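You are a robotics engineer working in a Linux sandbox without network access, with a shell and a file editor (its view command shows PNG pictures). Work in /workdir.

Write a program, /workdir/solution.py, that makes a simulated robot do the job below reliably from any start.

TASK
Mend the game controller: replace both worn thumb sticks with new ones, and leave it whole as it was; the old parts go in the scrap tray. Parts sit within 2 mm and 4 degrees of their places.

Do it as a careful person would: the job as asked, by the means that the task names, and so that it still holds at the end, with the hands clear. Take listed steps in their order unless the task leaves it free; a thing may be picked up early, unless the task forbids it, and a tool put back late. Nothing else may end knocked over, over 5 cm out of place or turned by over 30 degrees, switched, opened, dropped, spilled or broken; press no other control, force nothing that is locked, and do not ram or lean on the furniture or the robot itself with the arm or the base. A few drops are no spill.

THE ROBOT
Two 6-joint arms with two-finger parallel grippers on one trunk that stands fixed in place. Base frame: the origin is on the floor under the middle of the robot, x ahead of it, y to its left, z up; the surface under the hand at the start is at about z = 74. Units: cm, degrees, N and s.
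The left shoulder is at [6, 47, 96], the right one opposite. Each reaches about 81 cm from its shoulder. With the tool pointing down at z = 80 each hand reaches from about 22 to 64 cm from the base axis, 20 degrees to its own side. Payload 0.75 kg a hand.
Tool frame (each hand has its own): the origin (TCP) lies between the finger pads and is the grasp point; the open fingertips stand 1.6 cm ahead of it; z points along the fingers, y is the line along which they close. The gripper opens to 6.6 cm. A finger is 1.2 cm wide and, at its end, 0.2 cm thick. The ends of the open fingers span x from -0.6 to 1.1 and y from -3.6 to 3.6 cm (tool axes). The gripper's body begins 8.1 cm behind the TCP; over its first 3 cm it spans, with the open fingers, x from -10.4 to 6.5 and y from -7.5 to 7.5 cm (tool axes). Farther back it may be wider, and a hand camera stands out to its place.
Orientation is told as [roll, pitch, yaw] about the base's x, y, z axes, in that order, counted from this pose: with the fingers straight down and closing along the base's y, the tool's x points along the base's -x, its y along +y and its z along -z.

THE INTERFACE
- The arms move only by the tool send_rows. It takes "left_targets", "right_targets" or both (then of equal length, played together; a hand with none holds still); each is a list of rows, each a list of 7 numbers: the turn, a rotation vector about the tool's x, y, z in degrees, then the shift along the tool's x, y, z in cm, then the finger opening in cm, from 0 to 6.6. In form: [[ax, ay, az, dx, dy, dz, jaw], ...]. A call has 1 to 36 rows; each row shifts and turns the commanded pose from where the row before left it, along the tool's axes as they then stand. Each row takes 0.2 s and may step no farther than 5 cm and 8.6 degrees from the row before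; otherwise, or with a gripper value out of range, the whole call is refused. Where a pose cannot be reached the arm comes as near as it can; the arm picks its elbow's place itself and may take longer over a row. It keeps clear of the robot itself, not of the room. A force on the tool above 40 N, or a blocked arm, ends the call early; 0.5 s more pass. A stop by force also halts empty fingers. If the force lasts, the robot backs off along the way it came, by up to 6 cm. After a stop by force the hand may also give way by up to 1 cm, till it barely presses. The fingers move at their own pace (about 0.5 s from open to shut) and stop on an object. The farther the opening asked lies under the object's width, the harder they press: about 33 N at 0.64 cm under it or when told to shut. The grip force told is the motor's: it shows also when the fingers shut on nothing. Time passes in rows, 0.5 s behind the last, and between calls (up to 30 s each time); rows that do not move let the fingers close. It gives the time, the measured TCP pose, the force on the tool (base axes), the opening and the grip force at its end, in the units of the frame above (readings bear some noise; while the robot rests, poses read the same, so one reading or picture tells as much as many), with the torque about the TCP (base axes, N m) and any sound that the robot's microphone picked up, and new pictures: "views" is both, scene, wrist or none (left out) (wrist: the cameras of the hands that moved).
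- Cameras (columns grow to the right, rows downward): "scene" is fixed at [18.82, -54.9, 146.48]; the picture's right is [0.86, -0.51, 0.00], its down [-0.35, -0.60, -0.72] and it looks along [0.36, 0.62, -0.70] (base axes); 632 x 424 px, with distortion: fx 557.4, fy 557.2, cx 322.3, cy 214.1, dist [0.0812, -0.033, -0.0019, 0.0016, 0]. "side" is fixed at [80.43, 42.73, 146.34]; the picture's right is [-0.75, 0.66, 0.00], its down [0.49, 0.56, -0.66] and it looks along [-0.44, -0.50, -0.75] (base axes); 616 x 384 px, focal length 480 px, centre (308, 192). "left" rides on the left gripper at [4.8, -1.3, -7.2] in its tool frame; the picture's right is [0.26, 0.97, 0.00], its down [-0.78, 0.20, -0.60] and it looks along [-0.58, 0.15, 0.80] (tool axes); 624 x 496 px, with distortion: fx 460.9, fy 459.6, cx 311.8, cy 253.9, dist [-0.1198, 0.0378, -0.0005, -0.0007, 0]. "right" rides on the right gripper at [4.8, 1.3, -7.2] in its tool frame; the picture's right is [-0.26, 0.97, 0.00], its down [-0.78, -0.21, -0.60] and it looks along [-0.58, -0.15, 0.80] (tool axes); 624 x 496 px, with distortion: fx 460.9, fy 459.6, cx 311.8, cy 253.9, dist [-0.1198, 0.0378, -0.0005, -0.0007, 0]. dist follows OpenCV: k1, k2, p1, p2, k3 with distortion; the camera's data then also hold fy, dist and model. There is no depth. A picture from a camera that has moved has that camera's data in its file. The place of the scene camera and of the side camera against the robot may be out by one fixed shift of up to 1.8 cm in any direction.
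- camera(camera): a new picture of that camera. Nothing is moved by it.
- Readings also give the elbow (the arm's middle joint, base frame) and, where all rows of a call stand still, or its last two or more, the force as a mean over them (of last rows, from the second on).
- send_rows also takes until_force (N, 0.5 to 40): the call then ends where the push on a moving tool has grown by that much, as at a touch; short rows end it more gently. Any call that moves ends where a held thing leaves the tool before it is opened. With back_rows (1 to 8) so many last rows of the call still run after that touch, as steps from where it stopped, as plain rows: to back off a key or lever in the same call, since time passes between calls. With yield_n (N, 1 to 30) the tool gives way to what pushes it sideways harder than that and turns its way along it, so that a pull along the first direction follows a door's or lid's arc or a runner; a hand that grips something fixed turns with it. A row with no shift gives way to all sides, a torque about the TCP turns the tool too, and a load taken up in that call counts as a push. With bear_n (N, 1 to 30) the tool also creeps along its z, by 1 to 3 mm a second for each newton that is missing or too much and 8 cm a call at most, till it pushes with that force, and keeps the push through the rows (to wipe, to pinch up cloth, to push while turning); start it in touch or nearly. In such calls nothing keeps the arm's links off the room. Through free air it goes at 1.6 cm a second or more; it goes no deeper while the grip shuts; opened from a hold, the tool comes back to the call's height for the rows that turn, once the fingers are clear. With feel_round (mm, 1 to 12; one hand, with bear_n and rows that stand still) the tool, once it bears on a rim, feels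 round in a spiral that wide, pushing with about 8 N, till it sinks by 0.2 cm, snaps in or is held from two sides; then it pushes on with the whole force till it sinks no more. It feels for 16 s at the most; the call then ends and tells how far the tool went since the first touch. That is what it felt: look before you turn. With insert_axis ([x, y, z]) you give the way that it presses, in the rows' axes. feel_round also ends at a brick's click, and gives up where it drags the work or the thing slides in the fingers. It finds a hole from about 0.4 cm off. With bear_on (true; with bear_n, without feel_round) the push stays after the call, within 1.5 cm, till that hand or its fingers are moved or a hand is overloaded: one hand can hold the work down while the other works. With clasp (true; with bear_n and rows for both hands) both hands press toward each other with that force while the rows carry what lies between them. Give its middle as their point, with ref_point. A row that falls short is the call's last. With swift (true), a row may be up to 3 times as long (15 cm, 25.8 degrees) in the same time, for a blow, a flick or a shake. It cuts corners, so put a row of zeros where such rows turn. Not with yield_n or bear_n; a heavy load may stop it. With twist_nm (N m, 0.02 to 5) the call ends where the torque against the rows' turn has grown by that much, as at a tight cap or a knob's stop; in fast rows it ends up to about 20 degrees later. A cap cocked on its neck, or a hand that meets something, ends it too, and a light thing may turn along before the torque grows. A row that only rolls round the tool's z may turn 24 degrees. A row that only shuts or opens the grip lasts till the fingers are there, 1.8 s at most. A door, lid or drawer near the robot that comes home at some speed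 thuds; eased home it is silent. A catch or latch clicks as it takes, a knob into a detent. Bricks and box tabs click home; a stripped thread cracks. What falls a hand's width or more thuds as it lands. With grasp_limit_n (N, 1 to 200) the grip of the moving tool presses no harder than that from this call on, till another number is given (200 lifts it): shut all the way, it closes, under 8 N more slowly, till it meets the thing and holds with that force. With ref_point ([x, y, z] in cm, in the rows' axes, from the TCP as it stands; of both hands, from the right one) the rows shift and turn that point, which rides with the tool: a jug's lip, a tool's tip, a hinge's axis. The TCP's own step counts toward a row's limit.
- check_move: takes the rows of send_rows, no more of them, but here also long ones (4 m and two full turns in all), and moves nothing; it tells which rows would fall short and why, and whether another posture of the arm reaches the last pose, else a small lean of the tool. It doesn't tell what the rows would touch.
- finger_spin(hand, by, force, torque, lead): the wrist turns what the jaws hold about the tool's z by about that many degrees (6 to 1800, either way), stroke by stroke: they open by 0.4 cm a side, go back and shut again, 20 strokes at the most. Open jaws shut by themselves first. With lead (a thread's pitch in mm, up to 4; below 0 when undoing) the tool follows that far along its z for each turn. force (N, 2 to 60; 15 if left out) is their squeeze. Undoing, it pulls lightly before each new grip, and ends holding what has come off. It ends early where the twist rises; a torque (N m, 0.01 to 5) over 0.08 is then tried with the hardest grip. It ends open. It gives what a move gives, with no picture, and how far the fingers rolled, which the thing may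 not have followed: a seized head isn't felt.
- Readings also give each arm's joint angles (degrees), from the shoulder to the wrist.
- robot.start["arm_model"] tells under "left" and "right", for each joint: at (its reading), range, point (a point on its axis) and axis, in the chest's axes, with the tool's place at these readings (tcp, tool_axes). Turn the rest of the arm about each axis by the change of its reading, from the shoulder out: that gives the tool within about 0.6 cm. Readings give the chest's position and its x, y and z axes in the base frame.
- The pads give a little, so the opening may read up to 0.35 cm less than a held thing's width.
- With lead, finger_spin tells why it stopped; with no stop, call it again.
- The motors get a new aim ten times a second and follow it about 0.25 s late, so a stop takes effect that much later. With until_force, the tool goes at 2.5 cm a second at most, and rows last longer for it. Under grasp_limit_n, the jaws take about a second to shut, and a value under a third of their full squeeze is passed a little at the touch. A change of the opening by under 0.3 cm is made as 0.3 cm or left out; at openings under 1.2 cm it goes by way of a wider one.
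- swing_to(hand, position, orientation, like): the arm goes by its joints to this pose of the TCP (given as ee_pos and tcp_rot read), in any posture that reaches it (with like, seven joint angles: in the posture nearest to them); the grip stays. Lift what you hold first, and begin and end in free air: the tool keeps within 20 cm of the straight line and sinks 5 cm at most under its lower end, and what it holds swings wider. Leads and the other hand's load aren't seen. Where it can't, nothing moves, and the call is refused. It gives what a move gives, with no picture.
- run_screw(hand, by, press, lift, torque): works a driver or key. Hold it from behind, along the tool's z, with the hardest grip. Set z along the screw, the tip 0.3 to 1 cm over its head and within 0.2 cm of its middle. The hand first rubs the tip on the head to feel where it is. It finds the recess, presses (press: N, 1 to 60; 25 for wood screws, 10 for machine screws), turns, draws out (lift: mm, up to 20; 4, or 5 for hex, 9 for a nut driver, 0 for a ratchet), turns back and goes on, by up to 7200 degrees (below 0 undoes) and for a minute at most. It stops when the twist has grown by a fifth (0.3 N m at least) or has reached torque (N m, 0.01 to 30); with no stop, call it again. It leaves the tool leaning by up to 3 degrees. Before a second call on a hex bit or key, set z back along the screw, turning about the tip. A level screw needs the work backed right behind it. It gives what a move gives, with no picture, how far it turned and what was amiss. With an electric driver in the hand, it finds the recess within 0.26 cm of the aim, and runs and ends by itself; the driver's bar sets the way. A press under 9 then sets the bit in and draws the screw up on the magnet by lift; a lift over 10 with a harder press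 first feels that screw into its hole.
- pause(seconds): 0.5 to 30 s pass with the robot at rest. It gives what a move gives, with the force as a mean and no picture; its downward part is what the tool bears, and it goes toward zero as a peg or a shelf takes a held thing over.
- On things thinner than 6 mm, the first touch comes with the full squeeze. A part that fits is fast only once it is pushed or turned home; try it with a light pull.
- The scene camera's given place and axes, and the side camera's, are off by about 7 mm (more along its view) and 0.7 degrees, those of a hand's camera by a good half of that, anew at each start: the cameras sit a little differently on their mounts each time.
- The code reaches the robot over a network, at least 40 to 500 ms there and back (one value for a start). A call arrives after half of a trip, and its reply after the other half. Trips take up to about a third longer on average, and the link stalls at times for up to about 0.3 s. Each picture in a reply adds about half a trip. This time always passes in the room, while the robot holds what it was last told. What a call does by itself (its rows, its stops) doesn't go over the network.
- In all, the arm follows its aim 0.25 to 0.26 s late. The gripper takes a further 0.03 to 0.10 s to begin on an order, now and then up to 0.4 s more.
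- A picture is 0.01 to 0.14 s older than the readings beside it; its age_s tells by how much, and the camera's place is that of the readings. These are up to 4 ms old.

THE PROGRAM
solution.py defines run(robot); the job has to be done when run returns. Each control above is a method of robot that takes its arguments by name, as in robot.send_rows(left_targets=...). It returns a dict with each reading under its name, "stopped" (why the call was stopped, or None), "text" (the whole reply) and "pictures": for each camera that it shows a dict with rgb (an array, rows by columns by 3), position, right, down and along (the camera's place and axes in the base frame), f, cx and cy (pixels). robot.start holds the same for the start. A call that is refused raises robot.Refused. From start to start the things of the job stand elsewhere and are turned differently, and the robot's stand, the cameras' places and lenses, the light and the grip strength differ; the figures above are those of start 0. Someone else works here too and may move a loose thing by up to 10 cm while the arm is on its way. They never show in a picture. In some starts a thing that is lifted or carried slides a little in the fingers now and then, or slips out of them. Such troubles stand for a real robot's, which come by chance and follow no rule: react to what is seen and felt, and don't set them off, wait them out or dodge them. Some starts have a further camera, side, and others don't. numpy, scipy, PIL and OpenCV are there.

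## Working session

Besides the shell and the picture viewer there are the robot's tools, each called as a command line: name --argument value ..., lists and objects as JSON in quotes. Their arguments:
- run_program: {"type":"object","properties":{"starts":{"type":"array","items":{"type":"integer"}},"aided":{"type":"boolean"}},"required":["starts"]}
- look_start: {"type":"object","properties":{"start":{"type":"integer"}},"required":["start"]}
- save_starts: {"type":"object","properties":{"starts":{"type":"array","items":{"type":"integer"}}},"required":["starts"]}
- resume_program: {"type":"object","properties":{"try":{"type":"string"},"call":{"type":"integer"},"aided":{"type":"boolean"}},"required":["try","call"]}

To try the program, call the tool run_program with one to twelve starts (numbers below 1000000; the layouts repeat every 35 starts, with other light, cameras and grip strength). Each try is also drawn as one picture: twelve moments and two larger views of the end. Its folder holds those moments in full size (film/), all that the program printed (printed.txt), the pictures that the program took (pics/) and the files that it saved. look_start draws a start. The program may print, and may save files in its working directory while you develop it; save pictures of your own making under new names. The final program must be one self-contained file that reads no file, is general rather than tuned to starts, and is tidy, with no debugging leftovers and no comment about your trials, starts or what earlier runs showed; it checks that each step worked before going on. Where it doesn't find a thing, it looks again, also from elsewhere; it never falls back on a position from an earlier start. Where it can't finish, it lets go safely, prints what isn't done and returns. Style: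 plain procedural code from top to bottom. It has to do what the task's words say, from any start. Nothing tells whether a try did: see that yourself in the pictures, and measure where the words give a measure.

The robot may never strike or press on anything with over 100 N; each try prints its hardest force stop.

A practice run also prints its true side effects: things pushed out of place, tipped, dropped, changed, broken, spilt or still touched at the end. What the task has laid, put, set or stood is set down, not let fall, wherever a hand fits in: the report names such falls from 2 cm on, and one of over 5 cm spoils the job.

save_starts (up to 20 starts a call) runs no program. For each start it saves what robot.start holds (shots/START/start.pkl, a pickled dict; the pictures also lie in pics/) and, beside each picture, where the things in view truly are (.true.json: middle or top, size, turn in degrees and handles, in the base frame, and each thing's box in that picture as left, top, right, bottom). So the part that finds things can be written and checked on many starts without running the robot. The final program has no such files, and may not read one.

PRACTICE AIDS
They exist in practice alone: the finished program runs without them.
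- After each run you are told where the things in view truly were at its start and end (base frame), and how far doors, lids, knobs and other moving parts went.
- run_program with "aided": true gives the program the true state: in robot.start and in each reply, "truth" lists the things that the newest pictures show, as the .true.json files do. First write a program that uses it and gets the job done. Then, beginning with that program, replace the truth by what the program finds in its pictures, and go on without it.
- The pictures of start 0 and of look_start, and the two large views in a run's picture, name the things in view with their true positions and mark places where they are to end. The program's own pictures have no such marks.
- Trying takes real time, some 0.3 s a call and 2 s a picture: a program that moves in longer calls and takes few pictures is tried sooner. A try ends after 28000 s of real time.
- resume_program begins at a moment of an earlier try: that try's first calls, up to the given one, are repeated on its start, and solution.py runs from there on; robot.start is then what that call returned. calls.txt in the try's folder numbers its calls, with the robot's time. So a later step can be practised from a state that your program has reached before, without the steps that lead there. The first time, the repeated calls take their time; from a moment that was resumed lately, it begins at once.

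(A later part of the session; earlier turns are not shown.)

```bash
cd /workdir && cat src/a_geo.py src/b_vis.py src/c_parts.py
```

```text
"""Replace both thumb sticks of the game controller.

The left hand works while the right hand holds the controller by a handle. Every part is
found by fitting its edges in the hand cameras. A hand's pose is that of the point between
its fingertips, with z up along the hand and y along the closing line. Units: cm, degrees, N.
"""
from functools import cache

import cv2
import numpy as np
from numpy.linalg import inv, norm

TABLE = 74.0
HANDS = ("left", "right")
SHOULDER = {"left": np.array([6.0, 47, 96]), "right": np.array([6.0, -47, 96])}
S = {}


class Trouble(Exception):
    """A step could not be done."""


# ---------------------------------------------------------------- geometry

def turn(vector):
    return cv2.Rodrigues(np.radians(np.array(vector, float)))[0]


def rotvec(R):
    return np.degrees(cv2.Rodrigues(R[:3, :3])[0][:, 0])


def frame(R=np.eye(3), p=(0, 0, 0)):
    T = np.eye(4)
    T[:3, :3], T[:3, 3] = R, p
    return T


def pose(x=0.0, y=0.0, z=0.0, yaw=0.0, pitch=0.0, roll=0.0):
    """A positive pitch leans the z axis toward the pose's own +x."""
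    return frame(turn([0, 0, yaw]) @ turn([roll, 0, 0]) @ turn([0, pitch, 0]), (x, y, z))


def carry(T, points):
    return np.asarray(points, float) @ T[:3, :3].T + T[:3, 3]


def gap(A, B):
    """Turn and shift from A to B, in base axes."""
    return np.r_[rotvec(B[:3, :3] @ A[:3, :3].T), B[:3, 3] - A[:3, 3]]


def moved(A, d):
    return frame(turn(d[:3]) @ A[:3, :3], A[:3, 3] + d[3:])


def raised(A, dz):
    return pose(z=dz) @ A


def wrap(angle):
    return (angle + 180) % 360 - 180


def lean_to(v):
    """The level rotation vector that takes the vertical to v."""
    axis = np.array([-v[1], v[0], 0])
    return axis / max(norm(axis), 1e-9) * np.degrees(np.arctan2(norm(axis), v[2]))


def lean_of(T):
    return lean_to(T[:3, 2])


def yaw_of(T):
    R = turn(-lean_of(T)) @ T[:3, :3]
    return np.degrees(np.arctan2(R[1, 0], R[0, 0]))


def level(T, z):
    return pose(T[0, 3], T[1, 3], z, yaw_of(T))


def apart(A, B):
    return norm(A[:2, 3] - B[:2, 3])


def twisted(A, B):
    return abs(wrap(yaw_of(A) - yaw_of(B)))


TIP = frame(np.diag([-1.0, 1, -1]), (0.36, 0, 1.55))


# ---------------------------------------------------------------- reach and room

def posture(hand, G):
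    """The arm at a hand pose: the span from shoulder to wrist, the six joint angles, and how
    the hand turns and shifts for one degree of each joint."""
    v = carry(G, (0.36, 0, 21.55)) - SHOULDER[hand]
    span = norm(v)
    up, out = np.array([0, 0, 1.0]), v * (1, 1, 0) / norm(v[:2])
    side = np.array([-out[1], out[0], 0])
    upper, fore = 30.6, 30.0
    rise = np.arccos(min((span ** 2 + upper ** 2 - fore ** 2) / (2 * span * upper), 1)) + np.arcsin(v[2] / span)
    elbow = upper * (np.cos(rise) * out + np.sin(rise) * up)
    forearm = (v - elbow) / norm(v - elbow)
    R = np.array([forearm[2] * out - (forearm @ out) * up, side, forearm]) @ G[:3, :3] @ TIP[:3, :3]
    roll = np.arctan2(R[1, 2], R[0, 2])
    R = turn([0, 0, -np.degrees(roll)]) @ R
    angles = np.degrees([np.arctan2(v[1], v[0]), -rise, rise - np.arcsin(forearm[2]),
                         roll, np.arctan2(R[0, 2], R[2, 2]), np.arctan2(R[1, 0], R[1, 1])])
    axes = np.array([up, side, side, forearm, turn(forearm * angles[3]) @ side, -G[:3, 2]])
    levers = G[:3, 3] - SHOULDER[hand] - [0 * v, 0 * v, elbow, v, v, v]
    return span, angles, np.c_[axes, np.radians(np.cross(axes, levers))].T


def box(x0, x1, y0, y1, z0, z1):
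    return np.array([[x0, y0, z0], [x1, y1, z1]], float)


def finger_boxes(jaw):
    boxes = []
    cuts = (-0.05, 0.4, 0.9, 1.5, 2.2, 3.2, 4.5, 6.5, 9.6)
    for z0, z1 in zip(cuts, cuts[1:]):
        half, inner, outer = min(0.5 + 0.34 * z1, 3), jaw / 2 + 0.09 * min(z0, 5), jaw / 2 + 0.22 + 0.4 * z1
        boxes += [box(-half, half, inner, outer, z0, z1), box(-half, half, -outer, -inner, z0, z1)]
    return boxes


def hand_boxes(jaw):
    return [box(-2.4, 3.1, -7.5, 7.5, 9.6, 12.8), box(-6.2, -2.4, -2.4, 2.4, 7.8, 11.3),
            box(3, 10.8, -2.5, 2.5, 11.5, 16), box(-3, 3.7, -3.3, 3.3, 12.8, 25), *finger_boxes(jaw)]


def box_points(boxes, step=2.0):
    grids = [np.meshgrid(*[np.linspace(a, b, int((b - a) / step) + 2) for a, b in B.T]) for B in boxes]
    return np.concatenate([np.stack(g, -1).reshape(-1, 3) for g in grids])


@cache
def hand_points(jaw):
    return box_points(hand_boxes(jaw))


def clearance(points, obstacles):
    """Least distance, up to 4, from the points to a list of (pose, box); negative inside."""
    least, points = 4.0, points.T.copy()
    for T, B in obstacles:
        local = T[:3, :3].T @ (points - T[:3, 3:])
        d = np.maximum(B[0, :, None] - local, local - B[1, :, None])
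        if d.max(0).min() < least:
            least = min(least, np.min(norm(np.maximum(d, 0), axis=0) + np.minimum(d.max(0), 0)))
    return least


# ---------------------------------------------------------------- edge models
# An edge point is a row: place (3), direction (3), colour weights (3), facing (1). Across
# the edge, from its left to its right seen from above, the weighted log colour rises.
# Facing 1 shows only where that wall faces the camera, -1 only where it does not.

BRIGHTER = np.ones(3) / 3


def outline(x, y, z, length, width, radius, colour, facing=0, step=0.2):
    rows = []
    a, b = length / 2 - radius, width / 2 - radius
    for k, (sx, sy) in enumerate(((1, 1), (-1, 1), (-1, -1), (1, -1))):
        n = round(radius * np.pi / 2 / step)
        for t in (k + (np.arange(n) + 0.5) / max(n, 1)) * np.pi / 2:
            rows.append([sx * a + radius * np.cos(t), sy * b + radius * np.sin(t), -np.sin(t), np.cos(t)])
        nx, ny = ((0, 1), (-1, 0), (0, -1), (1, 0))[k]
        half = b if nx else a
        n = round(2 * half / step)
        for t in ((np.arange(n) + 0.5) / max(n, 1) * 2 - 1) * half:
            rows.append([nx * length / 2 + abs(ny) * t, ny * width / 2 + abs(nx) * t, -ny, nx])
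    return np.array([[x + u, y + v, z, du, dv, 0, *colour, facing] for u, v, du, dv in rows])


def circle(x, y, z, radius, colour, facing=0, step=0.2):
    return outline(x, y, z, 2 * radius, 2 * radius, radius, colour, facing, step)


def segment(a, b, n):
    a, b = np.array(a, float), np.array(b, float)
    return np.array([[*(a + t * (b - a)), *((b - a) / norm(b - a)), *BRIGHTER, 0] for t in (np.arange(n) + 0.5) / n])


def finger_edges(jaw):
    g = jaw / 2
    one = np.r_[segment((-0.4, g, 0), (0.4, g, 0), 10),
                segment((0.545, g + 0.014, 0.15), (1.522, g + 0.282, 3), 24),
                segment((-0.905, g + 1.054, 2), (-0.514, g + 0.246, 0.1), 20)]
    return np.r_[one, one * [1, -1, 1, -1, 1, -1, 1, 1, 1, 1]]


# ---------------------------------------------------------------- pictures

def camera_pose(picture):
    u, _, v = np.linalg.svd(np.c_[picture["right"], picture["down"], picture["along"]])
    return frame(u @ v, picture["position"])


def project(picture, points):
    z = np.maximum(points[..., 2], 0.3)
    x, y = points[..., 0] / z, points[..., 1] / z
    k1, k2, p1, p2, k3 = picture.get("dist", np.zeros(5))
    r2 = np.minimum(x * x + y * y, 1.5)
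    g = 1 + r2 * (k1 + r2 * (k2 + r2 * k3))
    u = x * g + 2 * p1 * x * y + p2 * (r2 + 2 * x * x)
    v = y * g + p1 * (r2 + 2 * y * y) + 2 * p2 * x * y
    return np.stack([picture["f"] * u + picture["cx"], picture.get("fy", picture["f"]) * v + picture["cy"]], -1)


def sample(image, uv):
    uv = uv.astype(np.float32)
    return cv2.remap(image, uv[..., 0], uv[..., 1], cv2.INTER_LINEAR, borderMode=cv2.BORDER_REPLICATE)


def log_image(picture):
    if "log" not in picture:
        picture["log"] = np.log(cv2.GaussianBlur(picture["rgb"].astype(np.float32), (0, 0), 0.8) + 25)
    return picture["log"]


def inside(picture, uv, margin=4):
    height, width = picture["rgb"].shape[:2]
    return np.all((uv > margin) & (uv < [width - 1 - margin, height - 1 - margin]), -1)


def hidden(points, solids):
    """Which points (camera axes) lie behind one of the (pose, box) solids."""
    result = np.zeros(len(points), bool)
    for T, B in solids:
        eye = inv(T)[:3, 3]
        ray = carry(inv(T), points) - eye
        t = (B[:, None] - eye) / np.where(abs(ray) < 1e-9, 1e-9, ray)
        enter, leave = t.min(0).max(1), t.max(0).min(1)
        result |= (enter < leave) & (enter > 0) & (enter < 0.995) & (leave < 0.999)
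    return result


def showing(picture, T, edges, solids):
    """The edge points that the camera can see, the part standing at T in its axes."""
    outward = np.c_[edges[:, 4], -edges[:, 3]]
    faces = np.sum((inv(T)[:2, 3] - edges[:, :2]) * outward, 1)
    points = carry(T, edges[:, :3])
    return (faces * edges[:, 9] >= 0) & inside(picture, project(picture, points)) & ~hidden(points, solids)


def edge_pixels(picture, poses, edges):
    """Pixel and pixel direction of each edge point, for each of the poses."""
    points = np.einsum("kij,nj->kni", poses[:, :3, :3], edges[:, :3]) + poses[:, None, :3, 3]
    uv = project(picture, points)
    along = project(picture, points + 0.01 * np.einsum("kij,nj->kni", poses[:, :3, :3], edges[:, 3:6])) - uv
    return uv, along / (norm(along, axis=2, keepdims=True) + 1e-12)


def edge_scores(picture, poses, edges, blur):
    """How well the picture's gradients agree with the edges, for each of the poses."""
    image = cv2.GaussianBlur(log_image(picture), (0, 0), blur)
    uv, along = edge_pixels(picture, np.array(poses), edges)
    gx, gy = (np.einsum("knc,nc->kn", sample(cv2.Sobel(image, -1, *d, scale=blur / 8), uv), edges[:, 6:9])
              for d in ((1, 0), (0, 1)))
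    across = gy * along[..., 0] - gx * along[..., 1]
    stray = abs(gx * along[..., 0] + gy * along[..., 1])
    return np.mean(np.clip((across - stray) / 0.1, -0.3, 1) * inside(picture, uv), 1)


def nearest_edges(picture, T, edges, radius):
    """Search across each edge point. Gives the pixel found, the normal and whether it was found."""
    uv, along = (a[0] for a in edge_pixels(picture, T[None], edges))
    normal = np.c_[-along[:, 1], along[:, 0]]
    s = np.arange(-radius - 2, radius + 3.0)
    line = uv[:, None] + s[None, :, None] * normal[:, None]
    profile = sum(np.einsum("nsc,nc->ns", sample(log_image(picture), line + o * along[:, None]), edges[:, 6:9])
                  for o in (-1.2, 0, 1.2)) / 3
    slope = (profile[:, 2:] - profile[:, :-2]) / 2
    before, middle, after = slope[:, :-2], slope[:, 1:-1], slope[:, 2:]
    peak = (middle >= before) & (middle > after) & (middle > 0.02)
    worth = peak * np.sqrt(abs(middle)) * np.exp(-0.5 * (s[2:-2] / radius) ** 2)
    best = np.arange(len(edges)), worth.argmax(1)
    bend = np.minimum(before[best] - 2 * middle[best] + after[best], -1e-9)
    offset = s[2:-2][best[1]] + np.clip(0.5 * (before[best] - after[best]) / bend, -1, 1)
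    return uv + offset[:, None] * normal, normal, worth.max(1) > 0


def fit(picture, T, edges, solids=(), own=(), radii=(10, 6, 4, 3), spread=(8, 8, 8, 3, 3, 3)):
    """Refine a part's pose in camera axes. Gives the pose, the points that fit and the points in view."""
    start, prior, good, count = T, np.diag(1 / np.array(spread, float) ** 2), 0, 0
    steps = [frame(turn(d[:3]), d[3:]) for d in 1e-4 * np.eye(6)]
    for radius in radii:
        seen = edges[showing(picture, T, edges, [*solids, *((T, B) for B in own)])]
        count = len(seen)
        if count < 8:
            return T, 0, count
        pixel, normal, found = nearest_edges(picture, T, seen, radius)
        for scale in np.maximum(radius / np.arange(1, 5), 0.6):
            miss = [np.sum((project(picture, carry(T @ D, seen[:, :3])) - pixel) * normal, 1)
                    for D in (np.eye(4), *steps)]
            J = (np.array(miss[1:]) - miss[0]).T / 1e-4
            weight = found / (1 + (miss[0] / scale) ** 2) ** 2
            pull = prior @ gap(np.eye(4), inv(start) @ T)
            d = -np.linalg.solve(J.T @ (J * weight[:, None]) + prior, J.T @ (weight * miss[0]) + pull)
            T = T @ frame(turn(d[:3]), d[3:])
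        good = int(np.sum(found & (abs(miss[0]) < 1.2)))
    return T, good, count


# ---------------------------------------------------------------- the parts
# Each part's origin is the middle of its underside. The controller's is under the middle of
# its faceplate, with x toward the four buttons and y away from the handles.

SEAT = {"controller": pose(), "plate": pose(z=1.4), "retainer": pose(0, -0.3, 1.33),
        "worn 1": pose(2.3, -0.3, 1.42), "worn 2": pose(-2.3, -0.3, 1.42),
        "new 1": pose(2.3, -0.3, 1.42), "new 2": pose(-2.3, -0.3, 1.42)}
WORN, NEW = ("worn 1", "worn 2"), ("new 1", "new 2")
DIAMOND = ((0.8, 0), (-0.8, 0), (0, 0.8), (0, -0.8))


def plate_edges(z):
    cross = np.r_[outline(-5.295, 0.2, z + 0.1, 2, 0.69, 0.1, BRIGHTER), outline(-5.295, 0.2, z + 0.1, 0.69, 2, 0.1, BRIGHTER)]
    return np.concatenate([
        outline(0, 0, z, 14, 5.42, 1.625, (0, 0, -1)),
        cross[abs(cross[:, :2] - (-5.295, 0.2)).max(1) > 0.45],
        *(circle(x, -0.295, z, 1.135, BRIGHTER) for x in (-2.3, 2.3)),
        *(circle(5.28 + x, 0.19 + y, z + 0.12, 0.39, BRIGHTER) for x, y in DIAMOND),
        *(outline(x, 1.673, z + 0.05, 0.78, 0.327, 0.16, BRIGHTER) for x in (-0.8, 0.8))])


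def board_edges():
    return np.concatenate([
        outline(0, 0, 1.373, 13.46, 4.89, 1.35, (0.6, -1, 0.4)),
        outline(0, 1.688, 1.374, 0.99, 0.99, 0.02, (-0.6, 1, -0.4)),
        *(circle(end + x, 0.197 + y, 1.3, 0.315, (-1, 0, 0), step=0.15) for end in (-5.29, 5.29) for x, y in DIAMOND)])


def retainer_edges():
    return np.concatenate([
        outline(0, 0, 0.8, 8.37, 3.735, 0.245, (-1, 0, 0.4)),
        *(outline(x, 0, 0.8, 1.99, 1.99, 0.3, (1, 0, -0.3)) for x in (-2.3, 2.3))])


def stick_edges(against_mat, side_wall):
    return np.concatenate([
        outline(0, 0, 0.5, 2.61, 2.41, 0.22, against_mat, -1, 0.1), outline(0, 0, 0.5, 2.61, 2.41, 0.22, side_wall, 1, 0.1),
        outline(0, 0, 0, 2.61, 2.41, 0.22, against_mat, 1, 0.1),
        circle(0, 0, 2.39, 0.92, against_mat, -1, 0.1), circle(0, 0, 2.07, 0.92, side_wall, 1, 0.1)])


def cap_edges(colour):
    return np.concatenate([np.r_[circle(x, -0.3, 3.79, 0.92, colour, -1, 0.1), circle(x, -0.3, 3.47, 0.92, -BRIGHTER, 1, 0.1)]
                           for x in (-2.3, 2.3)])


def tray_edges():
    return np.r_[outline(0, 0, 2.8, 13, 13, 1, (-1, 1, 0), -1), outline(0, 0, 0, 13, 13, 1, (-1, 1, 0), 1)]


def kind_of(name):
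    return name.split()[0]


EDGES = {"controller": plate_edges(2.5), "board": board_edges(), "plate": plate_edges(1.1), "retainer": retainer_edges(),
         "new": stick_edges((0.5, 0.5, -1), (0, 0, -1)), "worn": stick_edges((1, 0, -1), (0, 0, -1)), "tray": tray_edges(),
         "caps on plate": cap_edges((-1.5, 0, 1.5)), "caps on retainer": cap_edges((1, 0, -1))}
KNOB = [box(-0.9, 0.9, -0.6, 0.6, 2.1, 2.39), box(-0.6, 0.6, -0.9, 0.9, 2.1, 2.39), box(-0.7, 0.7, -0.7, 0.7, 0.55, 1.3)]
STICK = [box(-1.3, 1.3, -1.2, 1.2, 0, 0.5), *KNOB]
OWN = {"new": KNOB, "worn": KNOB}
SOLID = {"plate": [box(-7, 7, -2.7, 2.7, 0, 1.1)], "retainer": [box(-4.2, 4.2, -1.9, 1.9, 0, 0.8)], "new": STICK, "worn": STICK,
         "controller": [box(-7, 7, -2.7, 3.1, 0, 2.6), box(-7.4, -3.6, -7.9, -2.7, 0, 2.2), box(3.6, 7.4, -7.9, -2.7, 0, 2.2),
                        box(-3.3, 3.3, -1.3, 0.7, 2.6, 3.8)],
         "tray": [box(-6.5, 6.5, -6.5, 6.5, -1, 0), box(-6.5, -6.1, -6.5, 6.5, 0, 2.8), box(6.1, 6.5, -6.5, 6.5, 0, 2.8),
                  box(-6.5, 6.5, -6.5, -6.1, 0, 2.8), box(-6.5, 6.5, 6.1, 6.5, 0, 2.8)]}

# The fingertips' height on a part, the opening to come with, and the opening once it is gripped.
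GRIP = {"controller": (0.6, 6.6, 5.37), "plate": (0.5, 6.6, 5.32), "retainer": (0.35, 5.0, 3.61),
        "new": (0.95, 4.4, 1.69), "worn": (0.95, 4.4, 1.69)}
HOLD = pose(5.7, -5, 1.0, 105, -40, 10)

# How a part stands out from the mat: colour weights, the height of that colour, its least and
# greatest extent, and the turns that its outline leaves open.
PATCH = {"controller": ((0, 0, 1), 2.5, (4.5, 12), (7, 16), (0, 180)), "plate": ((0, 0, 1), 1.1, (4.5, 12), (7, 16), (0, 180)),
         "retainer": ((0.5, 0, -0.5), 0.8, (3, 7), (5, 10), (0,)), "tray": ((0.5, -0.5, 0), 2, (11, 11), (16, 16), (0,)),
         "new": ((0, -0.7, 0.7), 1, (1.6, 1.6), (3.8, 5), (0, 90)), "worn": ((-0.6, 0, 0), 0.5, (1.8, 2), (3.8, 5), (0, 90))}
```

```bash
cd /workdir && cat src/d_mot.py src/e_look.py src/f_plan.py
```

```text
# ---------------------------------------------------------------- moving
# A joint rests off its aim by a steady sag, and sticks until the aim has crossed its play. Each
# row's aim leads by both, so that the hand moves straight. Both are learnt from the readings.

PLAY = np.array([0.22, 0.8, 0.42, 0.25, 0.2, 0.25])
STIFFNESS = np.array([430.0, 430, 430, 110, 110, 110])


def note(reply):
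    S["reply"] = reply
    for hand in HANDS:
        roll, pitch, yaw = (turn(v) for v in np.diag(reply[hand + "_tcp_rot"]))
        S[hand]["read"] = frame(yaw @ pitch @ roll @ TIP[:3, :3], reply[hand + "_ee_pos"]) @ TIP


def read(hand):
    return S[hand]["read"]


def where(hand, G=None):
    """The hand's pose, corrected by the tilt that its camera has shown."""
    G = read(hand) if G is None else G
    return frame(S[hand]["tilt"] @ G[:3, :3], G[:3, 3])


def opening(hand):
    return S["reply"][hand + "_gripper_width"]


def push(hand):
    return S["reply"][hand + "_contact_force"][2]


def between(hand, A, B, step):
    """Poses from A to B, turning the way round that keeps the wrist off its stop."""
    first, last = (turn([0, 0, -yaw_of(T)]) @ lean_of(T) for T in (A, B))
    paths = []
    for extra in (0, -360, 360):
        yaw = wrap(yaw_of(B) - yaw_of(A)) + extra
        n = int(max(norm(B[:3, 3] - A[:3, 3]) / step, (abs(yaw) + norm(last - first)) / 6)) + 1
        paths.append([frame(turn([0, 0, yaw_of(A) + t * yaw]) @ turn(first + t * (last - first)),
                            A[:3, 3] + t * (B[:3, 3] - A[:3, 3])) for t in np.arange(1, n + 1) / n])
        spins = [posture(hand, G)[1][5] for G in [A, *paths[-1]]]
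        if abs(np.diff(spins)).max() < 270:
            return paths[-1]
    return paths[0]


def send(hand, aims, **options):
    """Play rows through the aims. Gives what was heard."""
    arm, rows, heard = S[hand], [], ""
    for aim in aims:
        d = gap(arm["aim"], aim)
        n = int(max(norm(d[:3]) / 8, norm(d[3:]) / 4)) + 1
        for k in range(n):
            after = moved(arm["aim"], d / n)
            row = TIP @ inv(arm["aim"]) @ after @ inv(TIP)
            rows.append([*map(float, rotvec(row)), *map(float, row[:3, 3]), arm["jaw"]])
            arm["aim"] = after
    for k in range(0, len(rows), 36):
        reply = S["robot"].send_rows(**{hand + "_targets": rows[k:k + 36]}, **options)
        note(reply)
        heard += "".join(line for line in reply["text"].splitlines() if "heard" in line)
        trace(hand, reply)  #DEV
        if "feel_round" not in options and (reply["stopped"] or "out of reach" in reply["text"]):
            for h in HANDS if reply["stopped"] else [hand]:
                S[h]["aim"] = read(h)
            return heard + " stopped"
    return heard


def bend(hand, G, force):
    """How far the aim must lead the hand for it to push down with this force."""
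    twists = posture(hand, G)[2]
    return twists @ (np.degrees(twists[5]) * -force / STIFFNESS)


def move(hand, *path, step=2.5, touching=False):
    """Take the hand along a path of poses. Gives what was heard."""
    arm = S[hand]
    G = read(hand)
    angles, side, aims = posture(hand, G)[1], arm["side"], []
    for target in path:
        for G in between(hand, G, frame(arm["tilt"].T @ target[:3, :3], target[:3, 3]), step):
            before = angles
            _, angles, twists = posture(hand, G)
            side = np.clip(side + wrap(angles - before) / 0.08, -1, 1)
            aims.append(moved(G, twists @ (arm["sag"] + arm["play"] * side)))
        aims.append(aims[-1])
    heard = send(hand, aims)
    arm["side"], arm["miss"] = side, np.zeros(6)
    if not touching and "stopped" not in heard:
        lead = arm["sag"] + arm["play"] * side
        if arm.pop("lost", False) or norm(G[:3, 3] - read(hand)[:3, 3]) > 0.9:
            arm["aim"] = moved(read(hand), twists @ lead)
        error = wrap(posture(hand, arm["aim"])[1] - posture(hand, read(hand))[1]) - lead
        error = np.clip(error, -1, 1) * (abs(side) == 1)
        arm["sag"] = np.clip(arm["sag"] + 0.4 * error, -2.5, 2.5)
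        arm["play"] = np.clip(arm["play"] + 0.15 * error * side, 0.3 * PLAY, 1.8 * PLAY)
    report(hand, path[-1], heard)  #DEV
    return heard


def approach(hand, G, stroke):
    """Come to G from below (stroke > 0) or above. Every joint ends sliding the same way each
    time, so the end place repeats to half a millimetre, and its miss is led the next time."""
    arm = S[hand]
    goal = frame(arm["tilt"].T @ G[:3, :3], G[:3, 3])
    twists = posture(hand, goal)[2]
    back = np.linalg.lstsq(twists, [0, 0, 0, 0, 0, stroke], rcond=0.02)[0]
    arm["side"] = np.where(back < -0.05, -1, 1)
    back, play = arm["side"] * np.maximum(abs(back), 0.4), arm["side"] * arm["play"]
    leads = [-back - play] * 3 + [play - back * t for t in (1, 0.75, 0.5, 0.25, 0, 0)]
    heard = send(hand, [moved(goal, arm["miss"] + twists @ (arm["sag"] + lead)) for lead in leads])
    arm["miss"] = arm["miss"] + [0.2, 0.2, 0.4, 0.5, 0.5, 0.5] * np.clip(gap(where(hand), G), -0.5, 0.5)
    report(hand, G, heard)  #DEV
    return heard


def slide(hand, dz):
    """Go on up or down from the present aim."""
    n = int(abs(dz) / 0.4) + 1
    return send(hand, [raised(S[hand]["aim"], dz * min(k / n, 1)) for k in range(1, n + 2)])


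def shove(hand, force):
    """Add to the hand's downward push."""
    A, d = S[hand]["aim"], bend(hand, read(hand), force)
    return send(hand, [moved(A, d * k / 3) for k in (1, 2, 3, 3)])


def feel(force, width):
    """The left hand bears on its part and feels round for the opening. That moves its aim, and may
    end the other hand's push, so the aims are then reckoned anew from the readings."""
    axis = -TIP[:3, :3] @ where("left")[2, :3]
    before = push("right")
    heard = send("left", [S["left"]["aim"]] * 4, bear_n=force, feel_round=width, insert_axis=axis.tolist())
    for hand in HANDS if push("right") < before - 8 else ["left"]:
        G = read(hand)
        S[hand].update(aim=moved(G, posture(hand, G)[2] @ S[hand]["sag"] + bend(hand, G, push(hand))), lost=True)
    return heard


def set_jaw(hand, jaw, **options):
    S[hand]["jaw"] = jaw
    return send(hand, [S[hand]["aim"]] * 3, **options)


# ---------------------------------------------------------------- looking

CELL = 0.25
GRID = np.stack(np.meshgrid(np.arange(14, 84, CELL), np.arange(-44, 52, CELL), TABLE, indexing="ij"), -1)[:, :, 0]


def take_picture(hand):
    reply = S["robot"].camera(camera=hand)
    S["truth"] = reply  #DEV
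    return dict(reply["pictures"][hand], hand=hand, read=read(hand), jaw=opening(hand))


def eye_of(picture):
    return where(picture["hand"], picture["read"]) @ S[picture["hand"]]["eye"]


def fingers_in(picture):
    return [(inv(S[picture["hand"]]["eye"]), B) for B in finger_boxes(picture["jaw"])]


def find_fingers(picture):
    """Measure where a hand's camera truly sits, from the fingers in its picture."""
    T, edges = inv(camera_pose(picture)) @ picture["read"], finger_edges(picture["jaw"])
    grid = np.arange(-1.2, 1.21, 0.15)
    poses = [T @ frame(p=(x, y, z)) for x in grid for y in grid for z in grid]
    T = poses[edge_scores(picture, poses, edges[::3], 3.5).argmax()]
    T, good, count = fit(picture, T, edges, radii=(10, 6, 3, 3), spread=(0.17, 0.17, 0.17, 1, 1, 1))
    say("FINGERS", good, count, inv(T)[:3, 3])  #DEV
    return inv(T), good / max(count, 1)


def locate(picture, kind, guess, reach=0.0, twist=0, turns=(0,), others=(), held=False):
    """Find a part within reach and twist of the guess, or of one of its turns. others are the
    (kind, pose) that may hide it. A large part that lies level also shows the hand's true tilt."""
    arm, eye = S[picture["hand"]], eye_of(picture)
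    edges, own = EDGES[kind], OWN.get(kind, ())
    solids = fingers_in(picture) + [(inv(eye) @ T, B) for other, T in others for B in SOLID[other]]
    large = kind in ("controller", "plate", "board", "tray")
    spread = (0.1, 0.1, 2, 1, 1, 0.03) if "caps" in kind else (4, 4, 8, 3, 3, 1) if held or large else (0.5, 0.5, 8, 3, 3, 1)
    fits = []
    for T in (inv(eye) @ guess @ pose(yaw=a) for a in turns):
        seen = edges[showing(picture, T, edges, [*solids, *((T, B) for B in own)])]
        if reach and len(seen) >= 30:
            grid = np.linspace(-reach, reach, 2 * int(reach / 0.2) + 1)
            shifts = np.array([frame(p=(x, y, 0)) for x in grid for y in grid])
            poses = np.concatenate([T @ shifts @ pose(yaw=a) for a in np.arange(-twist, twist + 1, 4)])
            T = poses[edge_scores(picture, poses, seen[::len(seen) // 80 + 1], 3).argmax()]
        fits.append(fit(picture, T, edges, solids, own, spread=spread))
    for _ in range(2):
        T, good, count = max(fits, key=lambda f: f[1] / max(f[2], 50))
        if large and good < 0.8 * count:
            fits.append(fit(picture, T, edges, solids, own, (16, 12, 8, 5, 3), spread))
    T, good, count = max(fits, key=lambda f: f[1] / max(f[2], 50))
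    shown(picture, kind, T, solids, own, fits)  #DEV
    if good < max(30, 0.55 * count):
        return None
    if large and not held and good > 140 and norm(lean_of(eye @ T)) < 8:
        arm["tilt"] = turn(-lean_of(eye @ T) * min(1, 22 / norm(T[:3, 3]))) @ arm["tilt"]
    return eye_of(picture) @ T


def look(picture, kind, guess, reach=0.4, twist=0, **options):
    """Find a part near the guess, searching wider if need be. Gives None if it is not there."""
    T = locate(picture, kind, guess, reach, twist, **options)
    for dz in (0, 0.7, -0.7):
        if T is None:
            T = locate(picture, kind, raised(guess, dz), reach + 1.4, twist + 8, **options)
    return T


def laid_flat(picture, z):
    """The picture on the grid at height z: its log colour against the mat's, where it shows the mat,
    and where the blue mat beside it. The mat is the warmest wide patch that this camera has seen."""
    uv = project(picture, carry(inv(eye_of(picture)), GRID + (0, 0, z)))
    colour, visible = sample(log_image(picture), uv), inside(picture, uv)
    red, blue = colour[..., 0] - colour[..., 1], colour[..., 2] - colour[..., 1]
    plain, arm = visible & (abs(red + blue) < 0.15) & (colour[..., 1] > 4.5), S[picture["hand"]]
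    counts, warmths = np.histogram((red - blue)[plain], np.arange(0, 0.62, 0.02))
    peaks = (counts > 600) & (counts >= np.roll(counts, 1)) & (counts >= np.roll(counts, -1))
    arm["warmth"] = np.max(warmths[:-1][peaks] + 0.01, initial=arm.get("warmth", 0.12))
    brown = plain & (abs(red - blue - arm["warmth"]) < 0.08)
    if brown.sum() < 200:
        return 0 * colour, brown, brown
    colour = (colour - np.median(colour[brown], axis=0)) * visible[..., None]
    lit = colour[..., 1] > -0.55
    return colour, brown & lit & (np.ptp(colour, axis=2) < 0.07), lit & (colour[..., 2] - colour[..., 0] > 0.7)


def sightings(picture, kind):
    """All parts of a kind that the picture shows lying on the table."""
    weights, z, least, most, turns = PATCH[kind]
    colour, mat, blue_mat = laid_flat(picture, z)
    ground, tried, found = mat | blue_mat, [], []
    for threshold in np.arange(0.1, 0.6, 0.06):
        mask = (colour @ weights > threshold).astype(np.uint8)
        for contour in cv2.findContours(mask, cv2.RETR_LIST, cv2.CHAIN_APPROX_SIMPLE)[0]:
            middle, sides, angle = cv2.minAreaRect(contour[:, :, ::-1].copy())
            size = np.sort(sides) * CELL
            guess = pose(*GRID[0, 0, :2] + np.array(middle) * CELL, TABLE, angle + 90 * (sides[0] < sides[1]))
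            if np.any(size < least) or np.any(size > most) or any(apart(guess, T) < 1 for T in tried):
                continue
            tried.append(guess)
            ring = carry(guess, outline(0, 0, 0, *size[::-1] + 3, 1, BRIGHTER)[:, :3])
            if ground[cells(ring)].mean() > 0.3:
                T = locate(picture, kind, guess, 0.8, 44 if 90 in turns else 4, turns)
                if T is not None and all(apart(T, other) > 2 for other in found):
                    found.append(T)
    return found


def cells(points):
    return tuple(np.clip(np.round((points[:, :2] - GRID[0, 0, :2]) / CELL), 0, np.array(GRID.shape[:2]) - 1).astype(int).T)


# ---------------------------------------------------------------- planning
# S["lying"] holds the poses of the things on the table, S["fitted"] the names of the parts in
# the controller, S["mat"] where the table has been seen free. An ease of zero is good; at -2
# the hand touches something or the arm is at a limit.

STAND = [(np.eye(4), box(-20, 19, -80, 80, 0, 86)), (np.eye(4), box(-20, 17.5, -80, 80, 0, 89))]
REST = {"left": pose(34, 35, TABLE + 25, 80, 20), "right": pose(34, -35, TABLE + 25, -80, 20)}


def solids_of(name, T):
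    return [(T, B) for B in SOLID[kind_of(name)]]


def solids(*without):
    return [solid for name, T in S["lying"].items() if name not in without for solid in solids_of(name, T)]


def holder(W):
    return [(W @ HOLD, B) for B in hand_boxes(3.0)]


def depth(mask):
    """How far each cell lies inside the mask, small holes aside."""
    mask = cv2.morphologyEx(mask.astype(np.uint8), cv2.MORPH_CLOSE, np.ones((7, 7)))
    return cv2.distanceTransform(np.pad(mask, 1), cv2.DIST_L2, 5)[1:-1, 1:-1] * CELL


def map_table(mat, blue_mat):
    """Keep how far each cell lies inside the mat, and how far ahead the table is free."""
    for name, T in S["lying"].items():
        points = carry(inv(T), GRID)[..., :2]
        for B in SOLID[kind_of(name)]:
            mat = mat | np.all((points > B[0, :2] - 2) & (points < B[1, :2] + 2), axis=2)
    S["mat"] = depth(mat)
    far = np.max(GRID[..., 0] * (depth(mat | blue_mat) > 1.5), axis=0, initial=50)
    S["far"] = cv2.erode(far[None], np.ones((1, 17)))[0]


def ease(hand, G, jaw, obstacles, margin=2.5):
    """The least of a hand pose's margins: to the arm's limits, to the robot's stand and the obstacles, and
    to whatever stands leaning back beyond the free table."""
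    span, angles, _ = posture(hand, frame(S[hand]["tilt"].T @ G[:3, :3], G[:3, 3]))
    least = min(60.6 - span, (-9 - angles[1]) / 2.5, (120 - abs(angles[3])) / 8, (angles[4] - 2) / 8, (126 - angles[4]) / 5,
                (175 - abs(angles[5])) / 8) - margin
    if least < -2:
        return least
    points = carry(G, hand_points(jaw))
    ahead = np.min(S["far"][cells(points)[1]] + 0.5 * (points[:, 2] - TABLE) - points[:, 0])
    room = clearance(points, STAND + obstacles) - 0.5
    return min(least, ahead, room, 4 * room)


def choose(options, score, enough=0):
    """An early option that scores well, else the first that scores enough, else the best. Gives its score too."""
    best = None, -99
    for n, option in enumerate(options):
        value = score(option)
        if value > best[1] + 0.1:
            best = option, value
        if best[1] >= enough + max(0, 0.5 - n / 200):
            break
    return best


def free_spots(name, near, yaws, obstacles, hands=("left",)):
    """Poses within the hands' reach where a part has mat and room around it, the nearest first."""
    points = box_points(SOLID[kind_of(name)], 1.5)
    places = GRID[::6, ::6, :2][S["mat"][::6, ::6] > 3]
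    for hand in hands:
        places = places[norm(places - SHOULDER[hand][:2], axis=1) < 64]
    for x, y in places[np.argsort(norm(places - near[:2, 3], axis=1))]:
        for yaw in yaws:
            T = pose(x, y, near[2, 3], yaw)
            placed = carry(T, points)
            if S["mat"][cells(placed)].min() > 2 and clearance(placed, obstacles) > 2.5:
                yield T


def fitting_grip(name, twist=0):
    return pose(0, 0, GRIP[kind_of(name)][0], 180 + twist, 20)


def carrying_grips(name):
    z = GRIP[kind_of(name)][0]
    if name in WORN + NEW:
        return [pose(0, 0, z + (pitch - 20) / 100, yaw, pitch) for pitch in (20, 35) for yaw in range(0, 360, 30)]
    return [pose(0, 0, z, yaw, pitch) for pitch in (20, 35, 0, -20) for yaw in (180, 0)]


def carrying_ease(hand, name, grip, A, B, obstacles):
    """The ease of taking a part from A to B in one grip."""
    _, jaw, width = GRIP[kind_of(name)]
    least = min(ease(hand, A @ grip, jaw, obstacles), ease(hand, B @ grip, min(jaw, width + 1.5), obstacles))
    if least < -2:
        return least - 3
    start = raised(A @ grip, 5)
    way = between(hand, start, raised(B @ grip, 5), 3)
    return min(least, 27 - len(way), *(ease(hand, G, jaw, obstacles) for G in [start, *way[::-2]]))


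def plan_shift(name, spots):
    """A hand, a grip and one of the spots to carry a lying part to, and their ease."""
    T, around = S["lying"][name], solids(name)
    obstacles = {"left": around + (holder(S["lying"]["controller"]) if S["holding"] else []), "right": around}
    takes = [(hand, grip) for hand in HANDS for grip in carrying_grips(name)]
    values = np.array([ease(hand, T @ grip, GRIP[kind_of(name)][1], obstacles[hand]) for hand, grip in takes])
    takes = [take for take, value in zip(takes, values) if value >= min(0, values.max() - 0.5)]
    return choose(((hand, grip, spot) for spot in spots for hand, grip in takes),
                  lambda o: carrying_ease(o[0], name, o[1], T, o[2], obstacles[o[0]]), min(0, values.max() - 0.5))


def plan_fitting(name, T, W, twists=(0, -15, 15, -30)):
    """A grip on a part at T and the seat to press it into, and their ease. A stick fits either way round."""
    turns = [(twist, flip) for twist in twists for flip in (0, 180)] if name in NEW else [(0, 0)]
    options = [(fitting_grip(name, twist + flip), SEAT[name] @ pose(yaw=flip)) for twist, flip in turns]
    obstacles = solids(name, "controller") + holder(W)
    return choose(options, lambda o: carrying_ease("left", name, o[0], T, W @ o[1], obstacles))


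def work_ease(W):
    """The ease of holding the controller at W and working on it."""
    obstacles = solids("controller", *NEW)
    return min(ease("right", W @ HOLD, 5.5, obstacles, 3), (20 - abs(wrap(yaw_of(W) + 100))) / 10,
               *(ease("left", W @ SEAT[name] @ fitting_grip(name), 6.6, obstacles, 4.5) for name in WORN))


def plan_work():
    """Where the controller is to lie for the work."""
    W = S["lying"]["controller"]
    spots = free_spots("controller", W, (-102, -110, -92), solids("controller", *NEW))
    return W if work_ease(W) >= -0.5 else choose(spots, work_ease)[0]
```

```bash
cd /workdir && cat src/g_act.py
```

```text
# ---------------------------------------------------------------- finding things

SWEEP = {"left": [(44, 30), (44, 18), (44, 6), (44, -8), (61, -2), (63, 14), (63, 30), (32, 24), (32, 6)],
         "right": [(40, -8), (55, -8), (50, -22)]}


def viewpoint(hand, x, y):
    """A pose high over the table from which the hand's camera sees the place x, y beside the fingers."""
    side = 1 if hand == "left" else -1
    aim = np.array([x, y + 6 * side]) - SHOULDER[hand][:2]
    place = aim * min(1, 53 / norm(aim))
    return frame(turn(lean_to(np.r_[place - aim, 60])) @ pose(yaw=80 * side, pitch=32)[:3, :3],
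                 (*(SHOULDER[hand][:2] + place), TABLE + 28))


def view_from_above(hand, x, y):
    use(hand)
    travel(hand, viewpoint(hand, x, y), 6.6)
    return take_picture(hand)


def search(name):
    """Find a thing on the table: where it was last, then all over the mat."""
    kind, last = kind_of(name), S["lying"].get(name)
    views = [(hand, *place) for hand in (HANDS[::-1] if kind == "tray" else HANDS) for place in SWEEP[hand]]
    if last is not None:
        views.sort(key=lambda view: norm(last[:2, 3] - view[1:]) + 20 * (view[0] == "right" and S["holding"]))
        views.insert(0, (views[0][0], *last[:2, 3]))
    taken = [T for other, T in S["lying"].items() if other != name and kind_of(other) == kind]
    taken += [S["lying"]["controller"] @ SEAT[other] for other in S["fitted"] if kind_of(other) == kind != "controller"]
    for view in views:
        found = [T for T in sightings(view_from_above(*view), kind) if all(apart(T, other) > 3 for other in taken)]
        if found:
            T = found[0] if last is None else min(found, key=lambda T: apart(T, last))
            flipped = kind == "retainer" and twisted(T, last) > 90
            S["lying"][name] = level(T, TABLE) @ pose(yaw=180 * flipped)
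            return
    raise Trouble(f"the {name} was not found")


def survey():
    """Find the tray, the controller and the new sticks, and map the free mat."""
    right, left = ([view_from_above(hand, *place) for place in SWEEP[hand][:7]] for hand in HANDS[::-1])
    for name, pictures in (("controller", right), ("tray", right), ("controller", left)):
        found = [(apart(T, eye_of(picture)), T) for picture in pictures for T in sightings(picture, name)]
        if found:
            S["lying"][name] = level(min(found, key=lambda f: f[0])[1], TABLE)
    sticks = []
    for seen in sorted((sightings(picture, "new") for picture in left), key=len, reverse=True):
        sticks += [T for T in seen if all(apart(T, other) > 4.5 for other in sticks)]
    S["lying"].update(zip(NEW, (level(T, TABLE) for T in sticks)))
    for name in ("controller", "tray", *NEW):
        if name not in S["lying"]:
            search(name)
    S["home"] = S["lying"]["controller"]
    map_table(*np.any([laid_flat(picture, 0)[1:] for picture in right + left], axis=0))
    dump(right + left)  #DEV


def see(picture, name, guess, reach=0.4, twist=0, hiding=(), turns=(0,)):
    """Where a part is, be it on the table or in the controller. Gives None if it is not near the guess."""
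    kind, others = kind_of(name), list(hiding)
    if name == "controller" or name in S["fitted"]:
        W = guess @ inv(SEAT[name])
        others += [(kind_of(other), W @ SEAT[other]) for other in S["fitted"] - {"plate", kind}]
        if kind != "retainer" and "plate" not in S["fitted"]:
            W = look(picture, "board", W, reach, twist, others=others)
            return None if W is None else W @ SEAT[name]
    return look(picture, kind, guess, reach, twist, others=others, turns=turns)


def find(hand, name, guess, reach=0.4, twist=0):
    """Look at a part that must be near the guess, and keep its place."""
    T = see(take_picture(hand), name, guess, reach, twist, turns=(0, 90) if name in NEW else (0,))
    if T is None:
        S["missed"] = "controller" if name in S["fitted"] else name
        raise Trouble(f"the {name} is not where it was")
    if name in S["fitted"]:
        S["lying"]["controller"] = T @ inv(SEAT[name])
    else:
        S["lying"][name] = T
    return T


# ---------------------------------------------------------------- handling things

def overhead(hand, G):
    """The upright pose high above G and nearer the shoulder, with the wrist turned as it is at G."""
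    reach = G[:2, 3] - SHOULDER[hand][:2]
    T = pose(*SHOULDER[hand][:2] + reach * min(1, 43 / norm(reach)), TABLE + 24, yaw_of(G))
    return T @ pose(yaw=posture(hand, T)[1][5] - posture(hand, G)[1][5])


def travel(hand, G, jaw):
    """Take the empty hand to G: straight across if there is room, else by way of the open air."""
    A, B = (raised(T, max(0, TABLE + 6.5 - T[2, 3])) for T in (where(hand), G))
    obstacles = solids() + (holder(S["lying"]["controller"]) if S["holding"] and hand == "left" else [])
    routes = [A, B], [A, overhead(hand, A), overhead(hand, B), B]
    direct, round_about = (min(ease(hand, T, jaw, obstacles, 0.7) for ends in zip(route, route[1:])
                               for T in between(hand, *ends, 3)) for route in routes)
    S[hand]["jaw"] = jaw
    if "stopped" in move(hand, *routes[int(direct < min(0, round_about - 0.2))], G, step=3.5):
        raise Trouble(f"the {hand} hand was stopped on its way")


def use(hand):
    """Clear the way for one hand."""
    other = HANDS[hand == "left"]
    if hand == "right" and S["holding"]:
        let_go()
    if not (other == "right" and S["holding"]) and apart(where(other), REST[other]) > 3:
        travel(other, REST[other], 6.6)


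def hold():
    """The right hand grips a handle and presses the controller onto the table."""
    if S["holding"]:
        if push("right") < 10:
            shove("right", 18 - push("right"))
        return
    arrange()
    use("right")
    W = S["lying"]["controller"]
    travel("right", W @ pose(0.3, -2, 8) @ HOLD, 5.5)
    W = find("right", "controller", W, 2.5, 8)
    for back in (4, 1.5):
        move("right", W @ HOLD @ pose(z=back), step=1.5)
        W = find("right", "controller", W, 0.8)
    for _ in range(2):
        move("right", W @ HOLD, step=0.5)
    S["holding"] = True
    set_jaw("right", 0)
    if abs(opening("right") - 3.0) > 0.4:
        raise Trouble("the handle was not gripped")
    shove("right", 18)
    inspect(2.5)


def let_go():
    S["holding"] = False
    shove("right", 1 - push("right"))
    set_jaw("right", 5.5)
    move("right", where("right") @ pose(z=3), raised(where("right") @ pose(z=3), 4), step=1)


def inspect(reach=0.4):
    """Look at the controller from where the work on it is done."""
    W = S["lying"]["controller"]
    travel("left", W @ pose(0, 0, 6.5, 180, 20), S["left"]["jaw"])
    return find("left", "controller", W, reach, 8 if reach > 1 else 0)


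def come_to(hand, G, tolerance):
    """Come down to G, and again till the hand is close enough to it."""
    for _ in range(4):
        approach(hand, G, -0.8)
        miss = gap(where(hand), G)[3:]
        if max(norm(miss[:2]), abs(miss[2])) < tolerance or miss[2] < -1:
            break
    if norm(miss) > 3 * tolerance:
        raise Trouble(f"the {hand} hand does not get to its part")


def grasp(hand, name, grip):
    """Close on a part, and measure how it sits in the hand."""
    _, jaw, width = GRIP[kind_of(name)]
    guess = S["lying"]["controller"] @ SEAT[name] if name in S["fitted"] else S["lying"][name]
    travel(hand, raised(guess @ grip, 5), jaw)
    T = find(hand, name, guess, 1.6, 4)
    if twisted(T, guess) > 45:
        raise Trouble(f"the {name} is turned otherwise than it seemed")
    come_to(hand, raised(T @ grip, 2.2), 0.4)
    T = find(hand, name, T)
    come_to(hand, T @ grip, 0.17)
    set_jaw(hand, 0)
    say("   GRASPED", name, opening(hand), show(inv(T) @ where(hand)))  #DEV
    if abs(opening(hand) - width) > 0.2:
        raise Trouble(f"the {name} was not gripped")
    seen = see(take_picture(hand), name, T)
    S[hand].update(load=name, held=inv(where(hand)) @ (T if seen is None else seen))


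def load_of(hand):
    """The pose of the part in the hand."""
    return where(hand) @ S[hand]["held"]


def placing(hand, T):
    """The hand's pose that brings its part to T."""
    return T @ inv(S[hand]["held"])


def check_load(hand):
    """Make sure that the part is still between the fingers."""
    name = S[hand]["load"]
    if abs(opening(hand) - GRIP[kind_of(name)][2]) > 0.35:
        S[hand]["load"] = None
        if name not in S["fitted"]:
            S["lying"][name], S["missed"] = level(load_of(hand), TABLE), name
        raise Trouble(f"the {name} slipped out of the fingers")


def look_at_load(hand):
    """Measure again how the part sits in the fingers. Gives the picture."""
    picture = take_picture(hand)
    check_load(hand)
    T = look(picture, kind_of(S[hand]["load"]), load_of(hand), 0, held=True)
    if T is not None:
        S[hand]["held"] = inv(where(hand)) @ T
    return picture


def carry_over(hand, target):
    """Lift the held part, no higher than the things on its way need, and take it over the target."""
    name, held = S[hand]["load"], S[hand]["held"]
    points, obstacles = box_points(SOLID[kind_of(name)]), solids(name)
    for height, room in ((1.5, 2), (3.8, 0.8), (4.8, 0)):
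        ends = [placing(hand, raised(T, max(0, S["lying"][name][2, 3] + height - T[2, 3]))) for T in (load_of(hand), target)]
        if min(clearance(carry(G @ held, points), obstacles) for G in [ends[0], *between(hand, *ends, 1)]) > room:
            break
    heard = move(hand, ends[0], step=0.8) + move(hand, ends[1], step=2)
    check_load(hand)
    if "stopped" in heard:
        raise Trouble(f"the {hand} hand was stopped while it carried the {name}")


def lower(hand):
    """Go down till the held part bears, then take the weight off it."""
    for _ in range(14):
        z = where(hand)[2, 3]
        slide(hand, -0.5)
        short = where(hand)[2, 3] - z + 0.5
        if short > 0.3:
            slide(hand, short)
            return


def release(hand):
    S[hand]["load"] = None
    set_jaw(hand, float(np.clip(opening(hand) + 1.5, 3.2, 6.6)))
    move(hand, raised(where(hand), 4.5), step=0.8)


def set_down(hand, spot):
    """Carry the held part to the spot, put it down, let go, and see that it lies there."""
    name = S[hand]["load"]
    carry_over(hand, spot)
    look_at_load(hand)
    move(hand, placing(hand, raised(spot, 1.5)), placing(hand, raised(spot, 1.0)), step=0.5)
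    check_load(hand)
    lower(hand)
    S["lying"][name] = level(load_of(hand), load_of(hand)[2, 3])
    release(hand)
    find(hand, name, S["lying"][name])


def shift(name, plan, value):
    """Carry a lying part as planned."""
    if value < -2:
        raise Trouble(f"there is no way to move the {name}")
    hand, grip, spot = plan
    say("SHIFT", name, hand, show(grip), show(S["lying"][name]), "->", show(spot), value)  #DEV
    use(hand)
    grasp(hand, name, grip)
    set_down(hand, level(spot, S["lying"][name][2, 3]))


def plan_in_stages(name, spots, yaws):
    """Plan to carry a stick to one of the spots. If it lies badly for that, first carry it to the middle
    of the mat, where both hands can get at it."""
    plan = plan_shift(name, spots())
    if plan[1] < -1:
        middle = free_spots(name, pose(40, 0, TABLE), yaws, solids(name), HANDS)
        shift(name, *plan_shift(name, (T for T in middle if apart(T, S["lying"][name]) > 3)))
        plan = plan_shift(name, spots())
    return plan


def lay_ready(name, W, kept):
    """See that a new stick is out of the way and lies so that the left hand can fit it."""
    if clearance(carry(S["lying"][name], box_points(STICK)), kept) > 1.5 and plan_fitting(name, S["lying"][name], W)[1] > -0.5:
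        return
    yaws = yaw_of(W) + np.array([0, 180, -30, 150, 90, -90])

    def spots():
        free = free_spots(name, S["lying"][name], yaws[:4], solids(name) + kept)
        return (T for T in free if plan_fitting(name, T, W, [0])[1] >= 0.4)
    shift(name, *plan_in_stages(name, spots, yaws))


def arrange():
    """Lay the new sticks ready, and the controller where both hands can get at it."""
    start, W = S["lying"]["controller"], plan_work()
    if W is None:
        raise Trouble("there is no room to work on the controller")
    say("WORK", show(start), "->", show(W), work_ease(W))  #DEV
    way = [moved(start, t * gap(start, W)) for t in np.linspace(0, 1, 5)]
    for name in NEW:
        if name not in S["fitted"]:
            lay_ready(name, W, holder(W) + [solid for T in way for solid in solids_of("controller", T)])
    if W is not start:
        shift("controller", *plan_shift("controller", [W]))
```

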